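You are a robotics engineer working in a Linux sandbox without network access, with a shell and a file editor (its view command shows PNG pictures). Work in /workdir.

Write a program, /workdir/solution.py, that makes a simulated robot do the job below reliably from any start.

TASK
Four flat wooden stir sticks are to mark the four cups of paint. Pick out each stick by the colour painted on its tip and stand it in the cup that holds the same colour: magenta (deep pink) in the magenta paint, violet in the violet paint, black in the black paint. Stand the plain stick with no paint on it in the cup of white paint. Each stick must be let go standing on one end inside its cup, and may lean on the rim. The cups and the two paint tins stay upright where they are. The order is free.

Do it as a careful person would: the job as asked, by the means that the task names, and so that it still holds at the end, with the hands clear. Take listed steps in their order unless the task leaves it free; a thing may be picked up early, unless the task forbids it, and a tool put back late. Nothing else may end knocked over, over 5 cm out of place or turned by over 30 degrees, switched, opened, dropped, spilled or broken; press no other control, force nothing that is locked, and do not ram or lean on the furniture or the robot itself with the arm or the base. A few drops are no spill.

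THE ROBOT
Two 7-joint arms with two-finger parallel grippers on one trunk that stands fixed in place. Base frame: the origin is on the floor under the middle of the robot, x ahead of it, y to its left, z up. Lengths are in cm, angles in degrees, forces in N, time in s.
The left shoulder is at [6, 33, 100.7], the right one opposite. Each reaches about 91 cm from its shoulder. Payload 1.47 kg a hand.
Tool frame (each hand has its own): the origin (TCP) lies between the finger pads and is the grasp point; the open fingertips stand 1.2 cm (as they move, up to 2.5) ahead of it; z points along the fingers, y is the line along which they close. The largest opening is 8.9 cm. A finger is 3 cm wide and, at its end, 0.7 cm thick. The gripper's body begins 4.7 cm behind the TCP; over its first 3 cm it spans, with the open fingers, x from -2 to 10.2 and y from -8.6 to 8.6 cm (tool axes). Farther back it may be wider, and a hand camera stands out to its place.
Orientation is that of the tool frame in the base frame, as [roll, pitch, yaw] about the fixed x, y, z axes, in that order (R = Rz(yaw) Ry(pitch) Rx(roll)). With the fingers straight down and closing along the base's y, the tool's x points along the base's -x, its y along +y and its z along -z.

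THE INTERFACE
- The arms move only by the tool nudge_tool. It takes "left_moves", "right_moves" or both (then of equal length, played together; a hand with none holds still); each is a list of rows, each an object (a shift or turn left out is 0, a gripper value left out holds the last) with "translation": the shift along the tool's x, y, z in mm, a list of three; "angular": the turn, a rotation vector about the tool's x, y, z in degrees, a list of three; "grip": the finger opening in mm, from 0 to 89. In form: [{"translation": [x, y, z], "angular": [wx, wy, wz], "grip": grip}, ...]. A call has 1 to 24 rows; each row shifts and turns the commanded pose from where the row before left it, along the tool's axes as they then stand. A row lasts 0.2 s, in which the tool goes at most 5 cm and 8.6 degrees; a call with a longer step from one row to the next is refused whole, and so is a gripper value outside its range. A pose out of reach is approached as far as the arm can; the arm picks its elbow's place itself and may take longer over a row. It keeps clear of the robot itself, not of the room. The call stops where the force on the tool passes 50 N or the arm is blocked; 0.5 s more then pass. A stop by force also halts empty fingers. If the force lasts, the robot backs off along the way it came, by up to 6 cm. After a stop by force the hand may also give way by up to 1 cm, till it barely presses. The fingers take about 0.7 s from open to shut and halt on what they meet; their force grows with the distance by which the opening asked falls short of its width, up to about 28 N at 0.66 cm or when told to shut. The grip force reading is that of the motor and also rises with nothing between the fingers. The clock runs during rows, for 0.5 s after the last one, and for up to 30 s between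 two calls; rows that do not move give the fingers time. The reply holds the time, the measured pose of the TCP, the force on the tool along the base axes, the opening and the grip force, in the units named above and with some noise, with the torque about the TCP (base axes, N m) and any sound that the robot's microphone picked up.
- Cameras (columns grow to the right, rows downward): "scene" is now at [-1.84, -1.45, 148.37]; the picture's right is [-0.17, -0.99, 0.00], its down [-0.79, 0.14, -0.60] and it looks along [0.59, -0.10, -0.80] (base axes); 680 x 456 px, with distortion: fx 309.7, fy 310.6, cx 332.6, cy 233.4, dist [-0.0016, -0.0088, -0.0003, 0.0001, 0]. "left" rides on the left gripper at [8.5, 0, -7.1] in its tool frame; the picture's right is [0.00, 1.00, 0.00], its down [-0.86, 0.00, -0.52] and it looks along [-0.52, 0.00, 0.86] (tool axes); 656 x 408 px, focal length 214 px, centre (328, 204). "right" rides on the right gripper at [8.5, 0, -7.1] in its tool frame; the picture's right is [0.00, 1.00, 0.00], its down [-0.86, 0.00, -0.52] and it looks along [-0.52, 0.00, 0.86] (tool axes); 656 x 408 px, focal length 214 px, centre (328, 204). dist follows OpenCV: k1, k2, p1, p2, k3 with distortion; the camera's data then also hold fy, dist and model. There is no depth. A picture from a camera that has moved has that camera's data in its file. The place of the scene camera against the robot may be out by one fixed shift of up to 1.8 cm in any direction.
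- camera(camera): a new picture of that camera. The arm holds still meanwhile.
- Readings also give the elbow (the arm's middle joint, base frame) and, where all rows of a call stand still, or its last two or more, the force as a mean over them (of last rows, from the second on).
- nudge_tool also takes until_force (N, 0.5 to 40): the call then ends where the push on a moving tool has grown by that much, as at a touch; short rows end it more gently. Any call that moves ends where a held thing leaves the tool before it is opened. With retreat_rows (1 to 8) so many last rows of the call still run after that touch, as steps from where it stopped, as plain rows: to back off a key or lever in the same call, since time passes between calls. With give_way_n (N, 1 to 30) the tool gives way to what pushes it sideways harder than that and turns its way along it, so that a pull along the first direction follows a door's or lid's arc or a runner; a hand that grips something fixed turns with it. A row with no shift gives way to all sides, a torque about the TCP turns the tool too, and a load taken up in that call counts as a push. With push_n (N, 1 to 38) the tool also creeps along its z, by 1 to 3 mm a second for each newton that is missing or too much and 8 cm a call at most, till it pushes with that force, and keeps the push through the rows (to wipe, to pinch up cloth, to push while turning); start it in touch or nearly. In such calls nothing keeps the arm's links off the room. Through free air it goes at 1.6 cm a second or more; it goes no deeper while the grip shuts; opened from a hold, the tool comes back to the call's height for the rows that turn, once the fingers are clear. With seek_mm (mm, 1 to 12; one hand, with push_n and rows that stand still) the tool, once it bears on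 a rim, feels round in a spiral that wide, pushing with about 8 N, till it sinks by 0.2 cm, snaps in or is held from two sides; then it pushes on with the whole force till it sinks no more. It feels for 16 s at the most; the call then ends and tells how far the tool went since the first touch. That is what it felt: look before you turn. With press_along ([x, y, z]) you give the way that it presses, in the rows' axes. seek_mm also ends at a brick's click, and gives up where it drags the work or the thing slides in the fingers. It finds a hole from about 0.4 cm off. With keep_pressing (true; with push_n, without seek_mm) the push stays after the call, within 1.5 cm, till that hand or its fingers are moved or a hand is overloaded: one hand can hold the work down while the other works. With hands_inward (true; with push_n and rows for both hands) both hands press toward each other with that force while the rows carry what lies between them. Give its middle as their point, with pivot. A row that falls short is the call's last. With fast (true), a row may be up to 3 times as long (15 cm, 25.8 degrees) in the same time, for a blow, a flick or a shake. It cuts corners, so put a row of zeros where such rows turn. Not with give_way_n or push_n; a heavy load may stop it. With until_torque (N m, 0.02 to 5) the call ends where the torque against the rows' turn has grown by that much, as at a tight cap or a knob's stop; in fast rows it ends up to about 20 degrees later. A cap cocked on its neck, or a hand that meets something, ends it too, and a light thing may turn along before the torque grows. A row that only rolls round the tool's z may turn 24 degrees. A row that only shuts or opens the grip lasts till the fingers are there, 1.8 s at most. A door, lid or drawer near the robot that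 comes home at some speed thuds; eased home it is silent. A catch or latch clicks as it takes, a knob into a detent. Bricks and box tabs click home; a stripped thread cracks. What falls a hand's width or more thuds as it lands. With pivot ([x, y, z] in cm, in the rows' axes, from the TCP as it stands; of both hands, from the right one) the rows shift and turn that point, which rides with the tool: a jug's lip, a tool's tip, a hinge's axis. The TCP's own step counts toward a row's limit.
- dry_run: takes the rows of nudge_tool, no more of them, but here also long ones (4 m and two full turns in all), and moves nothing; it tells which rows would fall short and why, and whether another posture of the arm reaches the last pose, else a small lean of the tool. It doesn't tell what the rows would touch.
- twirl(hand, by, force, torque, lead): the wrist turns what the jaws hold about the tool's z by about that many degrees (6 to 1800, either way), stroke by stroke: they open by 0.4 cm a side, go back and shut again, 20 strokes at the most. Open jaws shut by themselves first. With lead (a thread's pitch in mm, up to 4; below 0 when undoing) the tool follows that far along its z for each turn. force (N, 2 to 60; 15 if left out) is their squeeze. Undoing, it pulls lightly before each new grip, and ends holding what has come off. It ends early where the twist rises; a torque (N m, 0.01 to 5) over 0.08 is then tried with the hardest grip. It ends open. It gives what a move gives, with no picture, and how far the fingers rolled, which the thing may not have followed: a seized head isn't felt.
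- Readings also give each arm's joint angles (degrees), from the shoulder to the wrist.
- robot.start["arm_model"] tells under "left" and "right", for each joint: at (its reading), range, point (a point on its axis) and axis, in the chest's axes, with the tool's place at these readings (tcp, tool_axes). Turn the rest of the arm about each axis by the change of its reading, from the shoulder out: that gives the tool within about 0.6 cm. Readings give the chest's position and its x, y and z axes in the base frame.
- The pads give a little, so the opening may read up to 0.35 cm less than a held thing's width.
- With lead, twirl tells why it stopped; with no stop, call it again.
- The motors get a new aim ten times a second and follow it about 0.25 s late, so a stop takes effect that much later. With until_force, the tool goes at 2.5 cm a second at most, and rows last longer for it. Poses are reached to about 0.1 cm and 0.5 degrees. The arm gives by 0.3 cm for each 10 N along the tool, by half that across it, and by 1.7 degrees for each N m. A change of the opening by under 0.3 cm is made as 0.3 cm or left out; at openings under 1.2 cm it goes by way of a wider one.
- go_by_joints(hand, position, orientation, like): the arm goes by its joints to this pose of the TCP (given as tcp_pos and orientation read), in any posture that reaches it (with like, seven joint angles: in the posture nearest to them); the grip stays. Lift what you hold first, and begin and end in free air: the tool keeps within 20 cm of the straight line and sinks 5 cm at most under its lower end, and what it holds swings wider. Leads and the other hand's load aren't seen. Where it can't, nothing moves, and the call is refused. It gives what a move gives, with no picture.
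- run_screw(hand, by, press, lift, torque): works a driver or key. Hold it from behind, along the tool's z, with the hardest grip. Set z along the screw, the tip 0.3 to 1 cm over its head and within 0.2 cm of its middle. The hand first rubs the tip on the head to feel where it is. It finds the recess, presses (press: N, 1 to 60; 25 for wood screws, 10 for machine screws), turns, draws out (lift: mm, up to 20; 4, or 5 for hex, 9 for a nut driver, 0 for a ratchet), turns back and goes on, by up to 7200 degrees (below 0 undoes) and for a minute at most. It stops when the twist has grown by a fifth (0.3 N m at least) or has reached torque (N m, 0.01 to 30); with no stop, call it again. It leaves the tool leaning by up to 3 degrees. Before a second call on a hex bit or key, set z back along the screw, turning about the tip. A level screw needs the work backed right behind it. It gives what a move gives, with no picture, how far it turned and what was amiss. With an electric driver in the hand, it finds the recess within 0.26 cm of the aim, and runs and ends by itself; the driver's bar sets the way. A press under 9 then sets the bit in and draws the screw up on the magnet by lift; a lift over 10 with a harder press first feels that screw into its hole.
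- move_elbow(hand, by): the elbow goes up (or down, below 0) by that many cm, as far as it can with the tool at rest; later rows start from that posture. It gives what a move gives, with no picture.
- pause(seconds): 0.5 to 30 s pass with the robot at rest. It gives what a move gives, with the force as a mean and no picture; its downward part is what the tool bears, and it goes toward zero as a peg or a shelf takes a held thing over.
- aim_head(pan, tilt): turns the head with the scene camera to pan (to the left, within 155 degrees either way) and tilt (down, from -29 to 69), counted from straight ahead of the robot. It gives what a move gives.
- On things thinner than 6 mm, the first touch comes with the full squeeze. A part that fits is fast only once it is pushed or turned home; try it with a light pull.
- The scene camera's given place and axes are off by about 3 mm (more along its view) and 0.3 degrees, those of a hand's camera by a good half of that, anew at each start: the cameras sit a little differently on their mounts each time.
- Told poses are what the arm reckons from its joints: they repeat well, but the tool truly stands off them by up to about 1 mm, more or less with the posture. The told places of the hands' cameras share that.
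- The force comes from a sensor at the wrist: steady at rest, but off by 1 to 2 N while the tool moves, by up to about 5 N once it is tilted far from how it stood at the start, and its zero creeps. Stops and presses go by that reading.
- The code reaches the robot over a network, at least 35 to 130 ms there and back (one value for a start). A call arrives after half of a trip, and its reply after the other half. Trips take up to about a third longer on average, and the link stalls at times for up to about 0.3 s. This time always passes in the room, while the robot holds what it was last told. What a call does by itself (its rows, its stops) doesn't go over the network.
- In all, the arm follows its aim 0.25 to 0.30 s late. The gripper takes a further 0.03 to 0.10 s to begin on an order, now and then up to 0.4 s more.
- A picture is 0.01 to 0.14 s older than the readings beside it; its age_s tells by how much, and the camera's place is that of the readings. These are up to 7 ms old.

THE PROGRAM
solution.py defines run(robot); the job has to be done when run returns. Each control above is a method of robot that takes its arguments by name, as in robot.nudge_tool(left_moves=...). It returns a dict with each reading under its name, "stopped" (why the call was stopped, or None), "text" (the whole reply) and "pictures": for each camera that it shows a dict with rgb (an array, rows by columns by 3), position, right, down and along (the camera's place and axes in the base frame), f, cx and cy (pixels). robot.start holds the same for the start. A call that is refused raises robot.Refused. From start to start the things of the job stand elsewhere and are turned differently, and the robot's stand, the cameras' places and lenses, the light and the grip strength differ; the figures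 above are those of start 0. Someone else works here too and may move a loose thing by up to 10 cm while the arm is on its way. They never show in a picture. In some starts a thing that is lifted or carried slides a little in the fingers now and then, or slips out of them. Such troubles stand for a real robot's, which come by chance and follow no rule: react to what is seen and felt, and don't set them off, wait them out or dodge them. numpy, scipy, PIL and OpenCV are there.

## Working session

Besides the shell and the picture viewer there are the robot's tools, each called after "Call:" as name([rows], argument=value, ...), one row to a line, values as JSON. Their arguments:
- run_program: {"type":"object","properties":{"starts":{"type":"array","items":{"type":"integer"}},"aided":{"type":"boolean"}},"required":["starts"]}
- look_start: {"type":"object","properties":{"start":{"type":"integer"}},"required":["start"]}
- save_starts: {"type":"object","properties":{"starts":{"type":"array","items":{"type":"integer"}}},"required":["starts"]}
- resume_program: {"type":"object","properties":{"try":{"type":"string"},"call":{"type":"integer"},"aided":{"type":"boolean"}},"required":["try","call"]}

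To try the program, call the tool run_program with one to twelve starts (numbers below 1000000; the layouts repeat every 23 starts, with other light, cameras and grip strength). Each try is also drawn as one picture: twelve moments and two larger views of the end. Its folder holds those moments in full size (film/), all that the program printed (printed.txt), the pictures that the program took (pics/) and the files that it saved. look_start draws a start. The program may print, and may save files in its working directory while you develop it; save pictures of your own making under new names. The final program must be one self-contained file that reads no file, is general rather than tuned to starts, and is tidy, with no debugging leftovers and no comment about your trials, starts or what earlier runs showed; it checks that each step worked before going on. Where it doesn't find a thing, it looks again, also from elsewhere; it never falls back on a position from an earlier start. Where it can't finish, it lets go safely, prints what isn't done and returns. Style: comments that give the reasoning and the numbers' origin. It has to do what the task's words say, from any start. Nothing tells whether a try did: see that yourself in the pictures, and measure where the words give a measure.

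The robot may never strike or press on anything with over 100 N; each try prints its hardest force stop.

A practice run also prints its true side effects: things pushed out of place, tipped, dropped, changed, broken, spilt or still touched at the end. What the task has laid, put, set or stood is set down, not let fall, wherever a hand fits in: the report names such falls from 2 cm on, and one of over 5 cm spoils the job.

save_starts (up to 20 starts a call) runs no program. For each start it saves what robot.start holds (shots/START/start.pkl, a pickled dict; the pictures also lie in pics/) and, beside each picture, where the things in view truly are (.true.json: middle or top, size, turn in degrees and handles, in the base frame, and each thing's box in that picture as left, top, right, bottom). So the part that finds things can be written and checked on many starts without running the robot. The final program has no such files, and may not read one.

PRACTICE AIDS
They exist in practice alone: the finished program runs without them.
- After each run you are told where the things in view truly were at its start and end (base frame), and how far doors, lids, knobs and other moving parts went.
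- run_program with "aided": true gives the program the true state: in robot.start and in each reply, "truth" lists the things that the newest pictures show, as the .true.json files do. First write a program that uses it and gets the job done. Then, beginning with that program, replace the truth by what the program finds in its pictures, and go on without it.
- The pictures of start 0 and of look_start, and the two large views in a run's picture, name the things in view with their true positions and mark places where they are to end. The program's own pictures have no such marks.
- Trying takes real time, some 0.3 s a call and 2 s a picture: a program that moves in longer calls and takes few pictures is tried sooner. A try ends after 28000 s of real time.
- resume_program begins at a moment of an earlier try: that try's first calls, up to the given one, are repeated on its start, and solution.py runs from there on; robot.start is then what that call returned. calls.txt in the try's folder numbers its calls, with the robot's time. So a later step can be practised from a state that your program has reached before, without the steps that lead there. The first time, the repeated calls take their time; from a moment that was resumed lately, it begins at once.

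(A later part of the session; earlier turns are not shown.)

```bash
cd /workdir && cat src/d_stick.py src/e_arm.py
```

```text
# ---------------------------------------------------------------- sticks

@dataclass
class Stick:
    centre: np.ndarray
    along: np.ndarray               # toward the painted tip
    across: np.ndarray
    paint: str = None
    score: float = 0.0

    def at(self, length, width=0.0):
        """Points on the stick, counted from its middle."""
        return self.centre + np.multiply.outer(length, self.along) + np.multiply.outer(width, self.across)

    def distance(self, points):
        local = (points - self.centre) @ np.array([self.along, self.across, np.cross(self.along, self.across)]).T
        half = np.array([STICK_LENGTH, STICK_WIDTH, STICK_THICKNESS]) / 2
        return np.linalg.norm(np.maximum(np.abs(local) - half, 0), axis=-1)

    def outline(self):
        return np.vstack([self.at(np.linspace(-0.5, 0.5, 38) * STICK_LENGTH, side * STICK_WIDTH / 2) for side in (-1, 0, 1)])

    def levelled(self):
        """One that slopes by under 6 degrees lies flat; the rest is measuring error."""
        if abs(self.along[2]) > 0.1:
            return self
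        way = bearing(self.along)
        return replace(self, along=heading(way), across=heading(way + 90))

    def stands_in(self, cup):
        """Its lower end is on the cup's floor and its upper end stands out above the rim."""
        low, high = sorted(self.at(np.array([-0.5, 0.5]) * STICK_LENGTH), key=lambda end: end[2])
        return cup.offset(low) < cup.radius and low[2] < cup.foot[2] + 2 and high[2] > cup.foot[2] + cup.height + 2

    def moved(self, rotation, shift):
        return replace(self, centre=rotation @ self.centre + shift,
                       along=rotation @ self.along, across=rotation @ self.across)


def hidden(view, points, vessels):
    """Whether points lie in a cup or behind a tin."""
    result = np.zeros(points.shape[:-1], bool)
    for vessel in vessels:
        depth = vessel.foot[2] + vessel.height - 0.7 - points[..., 2]
        if vessel.paint:
            result |= (depth > 0) & (vessel.offset(points) < vessel.radius)
        else:
            sight = view.origin - points
            nearest = ((vessel.foot - points) * sight)[..., :2].sum(-1) / ((sight[..., :2] ** 2).sum(-1) + 1e-6)
            share = np.clip(nearest, 0, np.maximum(depth / sight[..., 2], 0))
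            result |= (depth > 0) & (vessel.offset(points + share[..., None] * sight) < vessel.radius)
    return result


def stick_score(views, vessels, paint, centre, along, across, gap):
    """How well each of many poses (rows of the arrays) fits a stick in the views, 0 to 1.

    Pairs of probes straddle its outline, `gap` to either side.  A pair scores if the two
    differ and the inner one is wood or, at the tip, has the tip's one colour.
    With `paint` None, that tip may be painted or plain.
    """
    half = STICK_LENGTH / 2
    # The ends are rounded, and the paint reaches 3 to 4.3 cm up from the tip.
    stations = np.array([*np.linspace(-6.4, 2.9, 8), 5.2, 6.4, -half, half])
    bare = (stations < 4) | (paint == "white")
    side = np.abs(stations) < half
    weight = np.where(side, 1.0, 2.5)       # the ends alone fix the lengthwise place
    # Probe order: station, side of the stick, inner or outer.
    lengths = stations[:, None, None] + (np.sign(stations) * ~side)[:, None, None] * [[-gap, gap], [-gap, gap]]
    widths = np.where(side[:, None], STICK_WIDTH / 2 + np.array([-gap, gap]), 0.15)[:, None] * [[-1], [1]]
    probes = (centre[:, None, None, None] + lengths[..., None] * along[:, None, None, None]
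              + widths[..., None] * across[:, None, None, None]).astype(np.float32)
    total = seen = 0
    for view in views:
        tint, wood, free = view.at(probes, view.tint, view.wood)
        inner, outer, wood = tint[..., 0, :], tint[..., 1, :], wood[..., 0]
        contrast = np.linalg.norm(inner - outer, axis=-1)
        like_tip = ramp(np.linalg.norm(inner - inner[:, -3:-2].mean(2, keepdims=True), axis=-1), 0.7, 0.25)
        own = np.where(bare[:, None], wood, like_tip * (1 - wood if paint else 1))
        visible = free.all((2, 3)) & ~hidden(view, probes[:, :, 0, 0], vessels)
        total = total + visible * (own * contrast / (contrast + 0.15)).min(2)
        seen = seen + visible
    # A geometric mean over the stations, so that a missing end or tip costs dearly.  A pose
    # that is mostly out of sight must not win on the little that shows.
    weight = weight * np.minimum(seen / min(len(views), 2), 1)
    mean = np.exp((weight * np.log(total / np.maximum(seen, 1) + 0.05)).sum(1) / (weight.sum(1) + 1e-6))
    return mean * np.interp(weight.sum(1), [0, 6.5, 15], [0, 0.85, 1])


def rescored(views, vessels, stick):
    pose = (part[None] for part in (stick.centre, stick.along, stick.across))
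    return replace(stick, score=stick_score(views, vessels, stick.paint, *pose, 0.4)[0])


def fit_stick(views, vessels, stick, spread, pivot=0.0):
    """Improve a pose by rounds of random trials that close in on the best ones.

    spread: how far it may be off along, across and square to its face (cm), and in its
    swing and tilt (degrees) about the point `pivot` cm from its middle.
    """
    axes = np.array([stick.along, stick.across, np.cross(stick.along, stick.across)])

    def poses(trials):
        steps = trials * spread
        turn = (Rotation.from_rotvec(np.radians(steps[:, 3:4]) * axes[2])
                * Rotation.from_rotvec(np.radians(steps[:, 4:5]) * axes[1]))
        along = turn.apply(stick.along)
        return stick.at(pivot) + steps[:, :3] @ axes - pivot * along, along, turn.apply(stick.across)

    # The probes begin a quarter of the width from the outline and end 1.3 pixels from it.
    pixel = min(np.linalg.norm(stick.centre - view.origin) / view.focal for view in views)
    random = np.random.default_rng(0)
    mean, covariance = np.zeros(5), np.eye(5)
    for gap in np.geomspace(STICK_WIDTH / 4, 1.3 * pixel, 6)[[0, 0, 1, 2, 3, 4, 5, 5]]:
        trials = random.multivariate_normal(mean, covariance, 600)
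        score = stick_score(views, vessels, stick.paint, *poses(trials), gap) - 0.004 * (trials ** 2).sum(1)
        best = trials[np.argsort(-score)[:30]]
        mean, covariance = best.mean(0), 1.5 * np.cov(best.T) + 1e-5 * np.eye(5)
    return rescored(views, vessels, Stick(*(part[0] for part in poses(mean[None])), stick.paint))


def best_pose(views, vessels, centre, along):
    """The best of many poses in which the stick's width is level."""
    across = unit(np.cross(UP, along))
    best = np.argmax(stick_score(views, vessels, None, centre, along, across, STICK_WIDTH / 4))
    return Stick(centre[best], along[best], across[best])


def stick_in_cup(views, vessels, cup):
    """The best fit for a stick that stands in this cup and leans on its rim."""
    ways = np.array([heading(angle) for angle in range(0, 360, 5)])
    feet = cup.foot + CUP_FLOOR * UP + REST_FOOT * ways
    down = [np.sin(lean) * ways - np.cos(lean) * UP for lean in np.radians(REST_LEAN + np.array([-4, 0, 4]))]
    rough = best_pose(views, vessels, np.vstack([feet - STICK_LENGTH / 2 * d for d in down]), np.vstack(down))
    return fit_stick(views, vessels, rough, (0.4, 0.4, 0.4, 5, 3))


def supported(centre, along, table, vessels):
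    """Which poses bear on the table or a vessel on both sides of their middle, clear of the tins."""
    points = centre[:, None] + np.linspace(-0.5, 0.5, 15)[:, None] * STICK_LENGTH * along[:, None]
    slack = 0.9                         # twice the error of a height seen from the survey
    touch, sunk = points[..., 2] < table + slack, points[..., 2] < table - slack
    for vessel in vessels:
        gap = vessel.distance(points)
        touch |= gap < slack
        sunk |= (gap < -slack) & (vessel.paint is None)
    return touch[:, :8].any(1) & touch[:, 7:].any(1) & ~sunk.any(1)


def wooden_bars(view, z):
    """Strips of wood with none beside them, as (strength, point, direction) on a plane."""
    cell = 0.25
    grid = plane_grid(AREA_LOW, AREA_HIGH, z, cell)
    wood = np.multiply(*view.at(grid, view.wood))
    dx, dy = np.mgrid[-16:17, -16:17] * cell
    ways = [heading(angle) for angle in range(0, 180, 5)]
    scores = []
    for way in ways:
        length, width = dx * way[0] + dy * way[1], dy * way[0] - dx * way[1]
        strips = [np.float32((np.abs(length) < 3) * np.maximum(0, 0.7 - np.abs(width - at))) for at in (0, -1.7, 1.7)]
        middle, *flanks = (cv2.filter2D(wood, -1, strip / strip.sum()) for strip in strips)
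        scores.append(middle - 0.5 * sum(flanks) - 0.25 * np.maximum(*flanks))
    score, which = np.max(scores, 0), np.argmax(scores, 0)
    return [(score[index], grid[index], ways[which[index]]) for index in peaks(score, 14, 0.45)]


def stick_on_bar(views, table, vessels, view, point, way):
    """The best fit for a stick that shows as this bar in one of the views, if there is any.

    The bar fixes the plane through the lens that holds the stick.  All heights of its two
    ends are tried, both ways round, and each part of the wood as the bar's middle.
    """
    heights = table + np.arange(0.1, STICK_LENGTH - 1, TIN_HEIGHT / 14)     # meets the tins' lids too
    bare, tip, middle, sign = (part.ravel() for part in np.meshgrid(heights, heights, np.arange(-5, 5.1, 0.5), (-1, 1)))
    sight, rise = point - view.origin, (tip - bare) / STICK_LENGTH
    upward = -unit(sight - (sight @ way) * way)
    climb = np.clip(rise / upward[2], -1, 1)
    along = np.outer(sign * np.sqrt(1 - climb ** 2), way) + np.outer(climb, upward)
    on_bar = view.origin + np.outer(((bare + tip) / 2 + middle * rise - view.origin[2]) / sight[2], sight)
    centre = on_bar - middle[:, None] * along
    possible = supported(centre, along, table, vessels)
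    if not possible.any():
        return None
    return fit_stick(views, vessels, best_pose(views, vessels, centre[possible], along[possible]), (0.7, 0.5, 0.5, 4, 3))


def named(views, vessels, stick):
    """The stick with the paint that its tip shows, or None where that can't be told."""
    tip = stick.at(np.linspace(5.2, 6.9, 8))
    paint = paint_at(views, tip)
    if paint == "white":
        bare = [np.mean(np.multiply(*view.at(tip, view.wood)) * ~hidden(view, tip, vessels)) for view in views]
        paint = "white" if max(bare) > 0.7 else None
    return replace(stick, paint=paint)


def find_sticks(views, table, vessels, known):
    """Sticks that stand, lie or lean anywhere in the views, apart from the known ones; best first."""
    # A standing stick's tip is under the paint, so its colour stays open.
    fits = [stick_in_cup(views, vessels, cup) for cup in vessels if cup.paint]
    bars = [(*bar, view) for view in views for bar in wooden_bars(view, table + TIN_HEIGHT / 2)]
    for _, point, way, view in sorted(bars, key=lambda bar: -bar[0])[:80]:
        ray = view.origin + np.outer(np.linspace(0.5, 1.5, 100), point - view.origin)
        explained = [*known, *(stick for stick in fits if stick.score > CLEAR)]
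        if all(stick.distance(ray).min() > 0.5 for stick in explained):
            if stick := stick_on_bar(views, table, vessels, view, point, way):
                fits.append(named(views, vessels, stick))
    found = []
    for stick in sorted(fits, key=lambda stick: -stick.score):
        middle = stick.at(np.array([-3, 0, 3]))
        if (stick.score > SURE and supported(stick.centre[None], stick.along[None], table, vessels)[0]
                and all(np.median(other.distance(middle)) > 0.8 for other in (*known, *found))):
            found.append(stick)
    return found


# ---------------------------------------------------------------- the arms

@dataclass
class Pose:
    """A pose of the hand in which the fingers close along a level line."""
    tcp: np.ndarray
    azimuth: float                  # the way that the camera's side of the hand faces
    pitch: float                    # of the fingers below that way; 90 is straight down

    @property
    def rotation(self):
        cos, sin = np.cos(np.radians(self.pitch)), np.sin(np.radians(self.pitch))
        way = heading(self.azimuth)
        return np.column_stack([sin * way + cos * UP, heading(self.azimuth - 90), cos * way - sin * UP])

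    def shifted(self, shift):
        return replace(self, tcp=self.tcp + shift)

    def at_height(self, z):
        return self.shifted((z - self.tcp[2]) * UP)


class Arm:
    # Elbow up and the last joint in the middle of its range, for a hand that faces ahead.
    EASY_JOINTS = [10, -30, -5, 135, -5, 60, 5]

    def __init__(self, robot, hand):
        self.robot, self.hand, self.readings = robot, hand, robot.start
        self.side = 1 if hand == "left" else -1
        self.shoulder = (np.array(robot.start["chest position"])
                         + np.array(robot.start["arm_model"][hand]["point"][0]) @ np.array(robot.start["chest axes"]))

    @property
    def tcp(self):
        return np.array(self.readings[f"{self.hand}_tcp_pos"], float)

    @property
    def rotation(self):
        return Rotation.from_euler("xyz", self.readings[f"{self.hand}_orientation"], degrees=True).as_matrix()

    @property
    def opening(self):
        return self.readings[f"{self.hand}_width"]

    @property
    def pose(self):
        x, y, _ = self.rotation.T
        azimuth = bearing(y) + 90
        return Pose(self.tcp, azimuth, np.degrees(np.arctan2(x @ heading(azimuth), x[2])))

    def has_stick(self):
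        return abs(self.opening - STICK_WIDTH) < 0.4       # the pads give by up to 0.35 cm

    def rows(self, poses, step, turn):
        """Rows that lead from where the hand is through these poses."""
        def unwound(pose):
            # The wrist's stop lies where the camera faces the shoulder: never turn through that.
            outward = bearing(pose.tcp - self.shoulder)
            return np.array([*pose.tcp, outward + wrap(pose.azimuth - outward), pose.pitch])

        rows, tcp, rotation = [], self.tcp, self.rotation
        stops = [unwound(pose) for pose in (self.pose, *poses)]
        for start, end in zip(stops, stops[1:]):
            count = np.ceil(max(np.linalg.norm((end - start)[:3]) / step, np.linalg.norm((end - start)[3:]) / turn, 1))
            for values in np.linspace(start, end, int(count) + 1)[1:]:
                pose = Pose(values[:3], *values[3:])
                rows.append({"translation": (10 * (pose.tcp - tcp) @ rotation).tolist(),
                             "angular": Rotation.from_matrix(rotation.T @ pose.rotation).as_rotvec(degrees=True).tolist()})
                tcp, rotation = pose.tcp, pose.rotation
        return rows

    def reaches(self, *poses):
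        for pose in poses:
            # By the arm's model the wrist lies 24.6 cm behind the TCP and 7.6 cm aside, and
            # gets 65 cm from the shoulder.  This spares the question for hopeless poses.
            x, y, z = (pose.tcp - self.shoulder) @ pose.rotation - (0, 0, 24.6)
            if np.hypot(np.hypot(x, y) - 7.6, z) > 64:
                return False
        try:
            return "every row is in reach" in self.robot.dry_run(**{f"{self.hand}_moves": self.rows(poses, 15, 25)})["text"]
        except self.robot.Refused:
            return False

    def move(self, pose, step=3.5, touch=None):
        """Go straight to a pose, `step` cm a row.  With `touch` (N), stop at a touch and say so."""
        guard = {"until_force": touch} if touch else {}
        rows = self.rows([pose], step, 7.0)
        for first in range(0, len(rows), 24):
            self.readings = self.robot.nudge_tool(**{f"{self.hand}_moves": rows[first:first + 24]}, **guard)
            stopped = self.readings["stopped"]
            if stopped and touch and "as much as was asked" in stopped:
                return True
            if stopped:
                raise Trouble(stopped)
        if np.linalg.norm(self.tcp - pose.tcp) > 1.0:
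            raise Trouble(f"the {self.hand} hand fell short of its aim")
        return False

    def feel_way(self, pose):
        """Go to a pose among the things.  3 N lies just above the force reading's error in motion."""
        if self.move(pose, 0.8, touch=3.0):
            raise Trouble(f"the {self.hand} hand met something on its way")

    def settle_at(self, pose):
        """Go to a pose high above the table, and bring the joints into their easy posture."""
        orientation = Rotation.from_matrix(pose.rotation).as_euler("xyz", degrees=True)
        try:
            self.readings = self.robot.go_by_joints(hand=self.hand, position=pose.tcp.tolist(),
                                                    orientation=orientation.tolist(), like=self.EASY_JOINTS)
        except self.robot.Refused:
            self.move(pose)

    def grip(self, opening):
        self.readings = self.robot.nudge_tool(**{f"{self.hand}_moves": [{"grip": 10 * opening}]})

    def look(self):
        picture = self.robot.camera(camera=self.hand)["pictures"][self.hand]
        return View(picture, self.tcp, self.rotation, self.opening)


def clearance(pose, opening, table, things, lifts):
    """The least room round the hand at these heights over a pose.

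    The bulkier a part, the less exact its box, so more room is asked for it.
    """
    boxes = gripper_boxes(opening)
    allowance = np.array([1.0, 1.0, 1.0, 1.0, 0.4, 0.4, 0.2, 0.2, 0.0, 0.0, 0.0, 0.0])
    points = np.vstack([thing.outline() for thing in things])
    points = points[np.linalg.norm(points - pose.tcp, axis=1) < 30]
    lowest = np.array([(corners(box) @ pose.rotation[2]).min() for box in boxes])
    room = (pose.tcp[2] + min(lifts) + lowest - table - allowance).min()
    for lift in lifts:
        local = ((points - pose.tcp - lift * UP) @ pose.rotation)[:, None]
        gaps = np.linalg.norm(local - np.clip(local, boxes[:, 0], boxes[:, 1]), axis=2) - allowance
        room = gaps.min(initial=room)
    return room


@dataclass
class Grasp:
    """A pinch on a stick's edges, with one corner of the fingertips level with its underside."""
    end: int                        # -1 is the bare end, +1 the painted one
    slant: float                    # between the fingers and the stick
    inset: float                    # of that corner from the end
    deep: bool
    opening: float

    def pose(self, stick):
        # Where the end is free below, the upper corner goes to the stick and the whole pad holds
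        # it.  Else the lower corner stands on what the stick lies on: a flat fingertip would ride
        # over the 2 mm edge.
        corner = np.array([FINGER_HALF if self.deep else -FINGER_HALF, 0, FINGER_TIP])
        forward = -self.end * stick.along
        pose = Pose(stick.at(self.end * (STICK_LENGTH / 2 - self.inset)) - STICK_THICKNESS / 2 * UP,
                    bearing(forward), self.slant - np.degrees(np.arcsin(forward[2])))
        return pose.shifted(-pose.rotation @ corner)

    def held(self, stick):
        """The stick in tool axes, once it is in the fingers."""
        pose = self.pose(stick)
        return stick.moved(pose.rotation.T, -pose.tcp @ pose.rotation)

    def cost(self, stick):
        """Best: a clean end, the whole pad, a slant at which the camera sees the far end well."""
        on_paint = self.end > 0 and stick.paint != "white"
        return 6 * on_paint + 3 * (not self.deep) + abs(self.slant - 46) / 10 + abs(self.inset - 2) / 2 - self.opening


# The sticks lie 2.2 cm apart: opened to 3.3 cm, a 0.7 cm finger goes down the middle of that gap.
OPENINGS = (3.3, 2.6)
GRASPS = [Grasp(end, slant, 1.8, True, opening) for end, slant, opening in product((-1, 1), (46, 50, 56), OPENINGS)]
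GRASPS += [Grasp(end, slant, inset, False, opening)
           for end, slant, inset, opening in product((-1, 1), (50, 58, 66, 74), (2.0, 3.0, 4.0, 5.0), OPENINGS)]


def setting_pose(held, cup, azimuth):
    """The pose in which the held stick's free end stands on the cup's floor."""
    down = held.along * np.sign(held.along @ held.centre)
    pose = Pose(np.zeros(3), azimuth, np.degrees(np.arctan2(down[0], down[2])) + 90 - SET_LEAN)
    foot = cup.foot + CUP_FLOOR * UP + SET_FOOT * heading(bearing(pose.rotation @ down))
    return pose.shifted(foot - pose.rotation @ (held.centre + STICK_LENGTH / 2 * down))
```

```bash
cd /workdir && cat src/f_job.py
```

```text
# ---------------------------------------------------------------- the job

# The hands look down from this far out from the robot's middle, two places each; at that
# height their pictures overlap and cover the whole area.
LOOKOUTS = {"left": (32.0, 8.0), "right": (-40.0, -15.0)}
LOOKOUT_X, LOOKOUT_Z, LOOKOUT_PITCH = 47.0, 112.0, 68.0
LOOKOUT_SHIFTS = ((0, 0, 0), (8, -7, -2), (-3, 7, 0), (13, 3, -3))     # to look again from elsewhere
# A held stick hangs up to 16 cm under the TCP, and tins and standing sticks are 12.2 cm tall.
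CARRY = 29.5
# From this far beyond its place the camera sees the stick's tip beside the cup, not on paint
# of its own colour.
STAND_OFF = 4.5
TRIES = 6


class Job:
    def __init__(self, robot):
        self.robot = robot
        self.arms = [Arm(robot, "left"), Arm(robot, "right")]
        self.table, self.views = None, []
        self.tins, self.cups, self.sticks = [], {}, {}
        self.decoys = []            # other things that look like a stick
        self.placed = set()         # paints whose stick was set down and seen to stand
        self.arm = None             # the arm at work
        self.held = None            # the stick in its hand, in tool axes
        self.source = None          # the pose in which it was picked up

    @property
    def vessels(self):
        return [*self.tins, *self.cups.values()]

    def things_but(self, paint):
        return [*self.vessels, *(stick for name, stick in self.sticks.items() if name != paint)]

    def missing(self):
        in_hand = self.held.paint if self.held else None
        return [paint for paint in PAINTS if paint not in self.sticks and paint != in_hand]

    # ------------------------------------------------------------ looking

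    def lookout(self, arm, index=0, shift=(0, 0, 0)):
        return Pose(np.array([LOOKOUT_X, LOOKOUTS[arm.hand][index], LOOKOUT_Z]) + shift, 0.0, LOOKOUT_PITCH)

    def survey(self):
        """Look over the table, from other places too while anything is missing."""
        first = self.table is None
        if first:
            for arm in self.arms:
                arm.settle_at(self.lookout(arm))
        for shift in LOOKOUT_SHIFTS:
            self.views = []
            for arm in self.arms:
                for index in (1, 0):
                    arm.move(self.lookout(arm, index, shift))
                    self.views.append(arm.look())
            if first:
                self.table, self.tins, self.cups, self.sticks = table_height(self.views), [], {}, {}
            self.update_vessels()
            spare = self.update_sticks(first)
            if len(self.tins) == 2 and len(self.cups) == len(PAINTS) and not self.missing():
                break
        if first:
            self.decoys = spare

    def update_vessels(self):
        tins = find_tins(self.views, self.table)
        if len(tins) >= len(self.tins):
            self.tins = tins
        # A cup that has stayed is the same cup, even if a stick now hides much of its paint.
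        cups = find_cups(self.views, self.table)
        stayed = {paint: replace(old, foot=cup.foot) for cup in cups for paint, old in self.cups.items()
                  if old.offset(cup.foot) < 1.5}
        others = {cup.paint: cup for cup in reversed(cups) if all(old.offset(cup.foot) > 6 for old in stayed.values())}
        self.cups = {**self.cups, **others, **stayed}

    def update_sticks(self, first):
        """Confirm the known sticks and search for the rest.  Returns the finds left over."""
        for paint, old in list(self.sticks.items()):
            self.sticks[paint] = fit_stick(self.views, self.vessels, old, (0.4, 0.4, 0.4, 3, 3))
            if self.sticks[paint].score < SURE:
                del self.sticks[paint]
        finds = []
        if self.missing():
            finds = find_sticks(self.views, self.table, self.vessels, [*self.sticks.values(), *self.decoys])
        for rule in (lambda stick, paint: paint in self.placed and stick.stands_in(self.cups[paint]),
                     lambda stick, paint: stick.paint == paint,
                     # The one stick that went astray needs no readable tip.
                     lambda stick, paint: not first and len(self.missing()) == 1 and stick.paint in (None, "white")):
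            for paint in self.missing():
                index = next((k for k, stick in enumerate(finds) if rule(stick, paint)), None)
                if index is not None:
                    self.sticks[paint] = replace(finds.pop(index), paint=paint)
        self.placed = {paint for paint in self.placed
                       if paint not in self.sticks or self.sticks[paint].stands_in(self.cups[paint])}
        return finds

    def measure_stick(self, paint, views):
        """Refit a stick before it is touched; the last view has to show it where it was."""
        stick = self.sticks[paint].levelled()
        stick = fit_stick(views, self.vessels, stick, (0.4, 0.4, 0.4, 2, 2 if stick.along[2] else 0))
        if stick_score(views[-1:], self.vessels, paint, stick.centre[None], stick.along[None], stick.across[None], 0.45)[0] < SURE:
            raise Trouble(f"the {paint} stick is not where it was")
        self.sticks[paint] = stick
        return stick

    def measure_held(self, view):
        """Refit the stick in the hand: it may have slid, or drooped about the pinch."""
        arm = self.arm
        stick = self.held.moved(arm.rotation, arm.tcp)
        pinch = (np.array([0, 0, FINGER_TIP]) - self.held.centre) @ self.held.along
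        near, far = (fit_stick([view], [], stick, spread, pinch) for spread in ((0.5, 0.1, 0.15, 1, 3), (1.5, 0.15, 0.5, 2, 12)))
        fit = far if far.score > near.score + 0.05 else near
        if fit.score < SURE:
            raise Trouble("the stick in the hand can't be made out")
        self.held = fit.moved(arm.rotation.T, -arm.tcp @ arm.rotation)

    def measure_cup(self, paint, view):
        old = self.cups[paint]
        cups = find_cups([view], self.table, old.foot - 2, old.foot + 2, old.level + np.array([-0.5, 0, 0.5]), 0.1)
        if not cups or cups[0].paint not in (paint, "white"):       # glare may whiten it
            raise Trouble(f"the cup of {paint} paint is not where it was")
        self.cups[paint] = replace(old, foot=cups[0].foot)

    def check_cup(self, paint):
        """The cup has to be where the stick was aimed, within the room left for the stick's foot."""
        aimed_at = self.cups[paint]
        self.measure_cup(paint, self.arm.look())
        if aimed_at.offset(self.cups[paint].foot) > 0.8:
            raise Trouble(f"the cup of {paint} paint has moved")

    # ------------------------------------------------------------ planning

    def setting_azimuth(self, arm, held):
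        """Which way to lean the stick so that the hand has room and reach, or None."""
        cup, things = self.cups[held.paint], self.things_but(held.paint)
        options = []
        for azimuth in range(-160, 181, 20):
            pose = setting_pose(held, cup, azimuth)
            beyond = pose.shifted(STAND_OFF * heading(azimuth) + (CUP_HEIGHT + 1) * UP)
            stick = np.vstack([held.moved(one.rotation, one.tcp).outline() for one in (pose, beyond)])
            room = min(clearance(pose, OPENINGS[0], self.table, things, (0, 4, 8)),
                       clearance(beyond, STICK_WIDTH, self.table, things, (0, 4)),
                       *(thing.distance(stick).min() for thing in things if thing is not cup))
            if room > 0.3:
                # Facing ahead, the wrist is far from its stops and the sticks end side by side.
                options.append((abs(azimuth) / 60 - min(room, 2.5), azimuth, pose, beyond))
        for _, azimuth, pose, beyond in sorted(options, key=lambda option: option[0]):
            if arm.reaches(beyond.at_height(self.table + CARRY), beyond, pose):
                return azimuth
        return None

    def choose_grasp(self, paint):
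        """The arm and grasp with room round the fingers that can also set the stick in its cup."""
        stick, things = self.sticks[paint].levelled(), self.things_but(paint)
        options = []
        for grasp in GRASPS:
            pose = grasp.pose(stick)
            # The last 0.9 cm are left to the sense of touch, as the fingers may end on the support.
            room = clearance(pose, grasp.opening, self.table, things, (0.9, 2, 4, 7, 11, 16))
            if room > 0.4:
                for arm in self.arms:
                    stretch = max(np.linalg.norm(place - arm.shoulder) for place in (stick.centre, self.cups[paint].foot))
                    options.append((grasp.cost(stick) - min(room, 0.8) + stretch / 4, arm, grasp, pose))
        for _, arm, grasp, pose in sorted(options, key=lambda option: option[0]):
            if (arm.reaches(pose.at_height(self.table + CARRY), pose)
                    and self.setting_azimuth(arm, grasp.held(stick)) is not None):
                return arm, grasp
        raise Trouble(f"no grasp on the {paint} stick has room and reach")

    # ------------------------------------------------------------ handling

    def pick(self, paint):
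        arm, grasp = self.choose_grasp(paint)
        self.arm = arm
        arm.grip(grasp.opening)
        arm.move(grasp.pose(self.sticks[paint].levelled()).at_height(self.table + CARRY))
        above = arm.look()
        stick = self.measure_stick(paint, [*self.views, above])
        arm.feel_way(grasp.pose(stick).shifted(3 * UP))
        stick = self.measure_stick(paint, [above, arm.look()])

        pose = grasp.pose(stick)
        arm.feel_way(pose.shifted(1.0 * UP))
        if grasp.deep:
            arm.move(pose, 0.2, touch=3.0)          # a touch on the tin's edge is deep enough too
        else:
            arm.move(pose.shifted(-0.8 * UP), 0.05, touch=3.0)
        arm.grip(0)
        if not arm.has_stick():
            arm.grip(grasp.opening)
            raise Trouble(f"the fingers missed the {paint} stick")
        self.held, self.source = grasp.held(self.sticks.pop(paint)), arm.pose
        arm.move(self.source.shifted(3 * UP), 1.0)
        arm.move(self.source.at_height(self.table + CARRY), 2.5)

    def stand(self, paint):
        arm = self.arm
        azimuth = self.setting_azimuth(arm, self.held)
        if azimuth is None:
            self.put_back()
            raise Trouble(f"the {arm.hand} hand can't get at the cup of {paint} paint")

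        def aim(lift, beyond=0.0):
            return setting_pose(self.held, self.cups[paint], azimuth).shifted(lift * UP + beyond * heading(azimuth))

        def measure():
            view = arm.look()
            if not arm.has_stick():
                raise Trouble(f"the {paint} stick has slipped out")
            self.measure_held(view)
            self.measure_cup(paint, view)

        arm.move(aim(0, STAND_OFF).at_height(self.table + CARRY), 2.5)
        measure()
        arm.feel_way(aim(CUP_HEIGHT + 1, STAND_OFF))
        measure()
        arm.feel_way(aim(CUP_HEIGHT + 1))
        self.check_cup(paint)
        arm.feel_way(aim(1.2))
        # Half a millimetre a row keeps the reading steady enough to feel 1 N from the floor.
        arm.move(aim(-0.9), 0.05, touch=1.0)
        self.check_cup(paint)

        # Let go, and back off along the stick, which sinks away from the hand onto the rim.
        arm.grip(OPENINGS[0])
        self.held = None
        lean = np.radians(SET_LEAN)
        away = arm.pose.shifted(6 * np.cos(lean) * UP + (2 - 6 * np.sin(lean)) * heading(azimuth))
        arm.move(away, 1.5)
        arm.move(away.shifted(STAND_OFF * heading(azimuth)).at_height(self.table + CARRY))
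        self.placed.add(paint)
        stick = stick_in_cup([arm.look()], self.vessels, self.cups[paint])
        if stick.score < SURE or not stick.stands_in(self.cups[paint]):
            raise Trouble(f"the {paint} stick isn't seen to stand in its cup")
        self.sticks[paint] = replace(stick, paint=paint)

    def put_back(self):
        """Lay the held stick down where it was picked up."""
        if not self.held:
            return
        arm = self.arm
        arm.move(self.source.at_height(self.table + CARRY), 2.5)
        arm.move(self.source, 0.4, touch=3.0)
        arm.grip(OPENINGS[0])
        self.held = None

    def withdraw(self):
        """Take the working hand straight up, out of the things, and then aside."""
        arm = self.arm
        if arm is None:
            return
        try:
            arm.move(arm.pose.at_height(max(self.table + CARRY, arm.tcp[2])), 2.0)
            arm.move(self.lookout(arm))
        except Trouble as trouble:
            print(f"While withdrawing: {trouble}.")
        arm.settle_at(self.lookout(arm))
        if not arm.has_stick():
            self.held = None
        if not self.held:
            arm.grip(FULLY_OPEN)
            self.arm = None

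    def next_paint(self, tries):
        """What is in the hand; else the least tried, farthest cup first, so no stick passes a marked cup."""
        if self.held:
            return self.held.paint
        ready = [paint for paint in self.sticks if paint in self.cups and paint not in self.placed and tries[paint] < TRIES]
        return min(ready, default=None, key=lambda paint: (tries[paint], -self.cups[paint].offset(self.sticks[paint].centre)))

    def work(self):
        """Stick after stick.  After any trouble, and at the end, the whole table is looked over."""
        tries, in_doubt = dict.fromkeys(PAINTS, 0), True
        for _ in range((TRIES + 1) * len(PAINTS)):
            try:
                self.withdraw()
                if in_doubt or not self.next_paint(tries):
                    self.survey()
                paint = self.next_paint(tries)
                if paint is None:
                    return
                tries[paint] += 1
                if tries[paint] > TRIES:
                    self.put_back()
                    raise Trouble(f"the {paint} stick was laid back")
                if not self.held:
                    self.pick(paint)
                self.stand(paint)
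                in_doubt = False
            except (Trouble, self.robot.Refused) as trouble:
                print(f"Looking again: {trouble}.")
                in_doubt = True

    def finish(self):
        """Leave nothing in the hand, and the hand clear."""
        for step in (self.put_back, self.withdraw):
            try:
                step()
            except (Trouble, self.robot.Refused) as trouble:
                print(f"While finishing: {trouble}.")


def run(robot):
    job = Job(robot)
    job.work()
    job.finish()
    undone = [paint for paint in PAINTS if paint not in job.placed or paint not in job.sticks]
    if undone:
        print(f"Not done: no stick was seen to stand in the {' or the '.join(undone)} paint.")
    else:
        print("All four sticks stand in their cups.")
```

```bash
cd /workdir && cat dev/mk.sh dev/tail.py; ls dev runs; wc -l src/*
```

```text
#!/bin/bash
# usage: mk.sh [extra dev files]   (no args "final" -> clean)
cd /workdir
if [ "$1" = final ]; then cat src/*.py > solution.py; else cat src/*.py dev/tail.py "$@" > solution.py; fi
python -m py_compile solution.py && wc -l solution.py


# ======== development logging (not part of the final file)
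import pickle as _pk, time as _time, traceback as _tb
np.set_printoptions(precision=2,suppress=True,linewidth=200)
LOG=[]; TRUTH={}
NAME={'magenta':'magenta-tipped stir stick','violet':'violet-tipped stir stick','black':'black-tipped stir stick','white':'spare stir stick'}
def _sd(s): return '%s sc %.2f c %s yaw %.1f rise %.1f'%(s.paint,s.score,s.centre,bearing(s.along),np.degrees(np.arcsin(np.clip(s.along[2],-1,1))))
def _err(s,paint):
    t=TRUTH.get(NAME[paint])
    return '' if not t else ' ERR %s true yaw %s tilt %s'%(s.centre-t['centre'],t['yaw'],t['tilt'])
def _look(self):
    import sys
    rep=self.robot.camera(camera=self.hand); pic=rep['pictures'][self.hand]
    for t in rep.get('truth') or []: TRUTH[t['name']]=t
    f=sys._getframe(1)
    LOG.append(dict(tag=f.f_code.co_name,cam=self.hand,pic=pic,truth=rep.get('truth'),read={k:v for k,v in self.readings.items() if k not in('pictures','truth','text')}))
    return View(pic,self.tcp,self.rotation,self.opening)
Arm.look=_look
def _wrap(cls,name,after):
    old=getattr(cls,name)
    def new(self,*a,**k):
        try: r=old(self,*a,**k)
        except Trouble as e:
            print('   !',name,e,'pic',len(LOG)-1); raise
        after(self,r,*a,**k); return r
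    setattr(cls,name,new)
def _mv(s,r,pose,step=3.5,touch=None):
    if VERBOSE or r or touch==1.0: print(f"   t={s.readings['t']} {s.hand} move step {step} touch {touch}->{r} at {s.tcp} err {s.tcp-pose.tcp} az {pose.azimuth:.0f} pitch {pose.pitch:.0f} q={np.round(s.readings[s.hand+'_joint angles']).astype(int)} el={s.readings[s.hand+'_elbow']} F={s.readings[s.hand+'_contact_force']} w={s.opening}")
_wrap(Arm,'move',_mv)
_wrap(Job,'measure_stick',lambda s,r,p,v: print('  stick',len(LOG)-1,_sd(r),_err(r,p)))
def _h(s,r,v):
    w=s.held.moved(s.arm.rotation,s.arm.tcp); print('  held',len(LOG)-1,'tool',s.held.centre,'slant %.1f'%np.degrees(np.arctan(s.held.along[0]/s.held.along[2])),_sd(w),_err(w,w.paint))
_wrap(Job,'measure_held',_h)
def _c(s,r,p,v):
    t=TRUTH.get(f'cup of {p} paint'); print('  cup',len(LOG)-1,p,s.cups[p].foot,'' if not t else 'ERR %s'%(s.cups[p].foot[:2]-t['centre'][:2]))
_wrap(Job,'measure_cup',_c)
def _s(s,r):
    print('SURVEY',len(LOG)-1,'table %.1f'%s.table,'tins',*[t.foot[:2] for t in s.tins],'cups',*[(k,c.foot[:2],float(c.level)) for k,c in s.cups.items()],'placed',s.placed,'decoys',len(s.decoys))
    for p,k in s.sticks.items(): print('    ',_sd(k),_err(k,p))
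_wrap(Job,'survey',_s)
_wrap(Job,'choose_grasp',lambda s,r,p: print('GRASP',p,r[0].hand,r[1]))
_wrap(Job,'setting_azimuth',lambda s,r,a,h: print('  azimuth',a.hand,r))
_wrap(Job,'stand',lambda s,r,p: print('STOOD',len(LOG)-1,_sd(s.sticks[p]),_err(s.sticks[p],p)))
_run=run
VERBOSE=False
def run(robot):
    t=_time.time()
    try: _run(robot)
    except Exception: print(_tb.format_exc())
    print('REAL %.0f s'%(_time.time()-t))
    _pk.dump(LOG,open('log.pkl','wb')); print('\n'*3000)
dev:
base.py
built.py
exp1.py
exp2.py
exp3.py
exp4.py
lib.py
m1.png
m2.png
mk.sh
mont.py
show.py
t_all.py
t_col.py
t_cup.py
t_held.py
t_held2.py
t_lost.py
t_near.py
t_rect.py
t_reg.py
t_round.py
t_table.py
t_tin.py
t_w.py
t_w2.py
tail.py

runs:
002_start1
003_start2
004_start2
005_start25
006_start0
006_start1
006_start3
006_start4
006_start5
006_start6
007_start10
007_start7
007_start8
007_start9
008_start1
009_start0
010_start1
010_start10
010_start11
010_start2
010_start25
010_start3
010_start4
010_start5
010_start6
010_start7
010_start8
010_start9
011_start11
012_start4
013_start4
   80 src/a_head.py
   83 src/b_view.py
  125 src/c_round.py
  216 src/d_stick.py
  183 src/e_arm.py
  311 src/f_job.py
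  998 total
```

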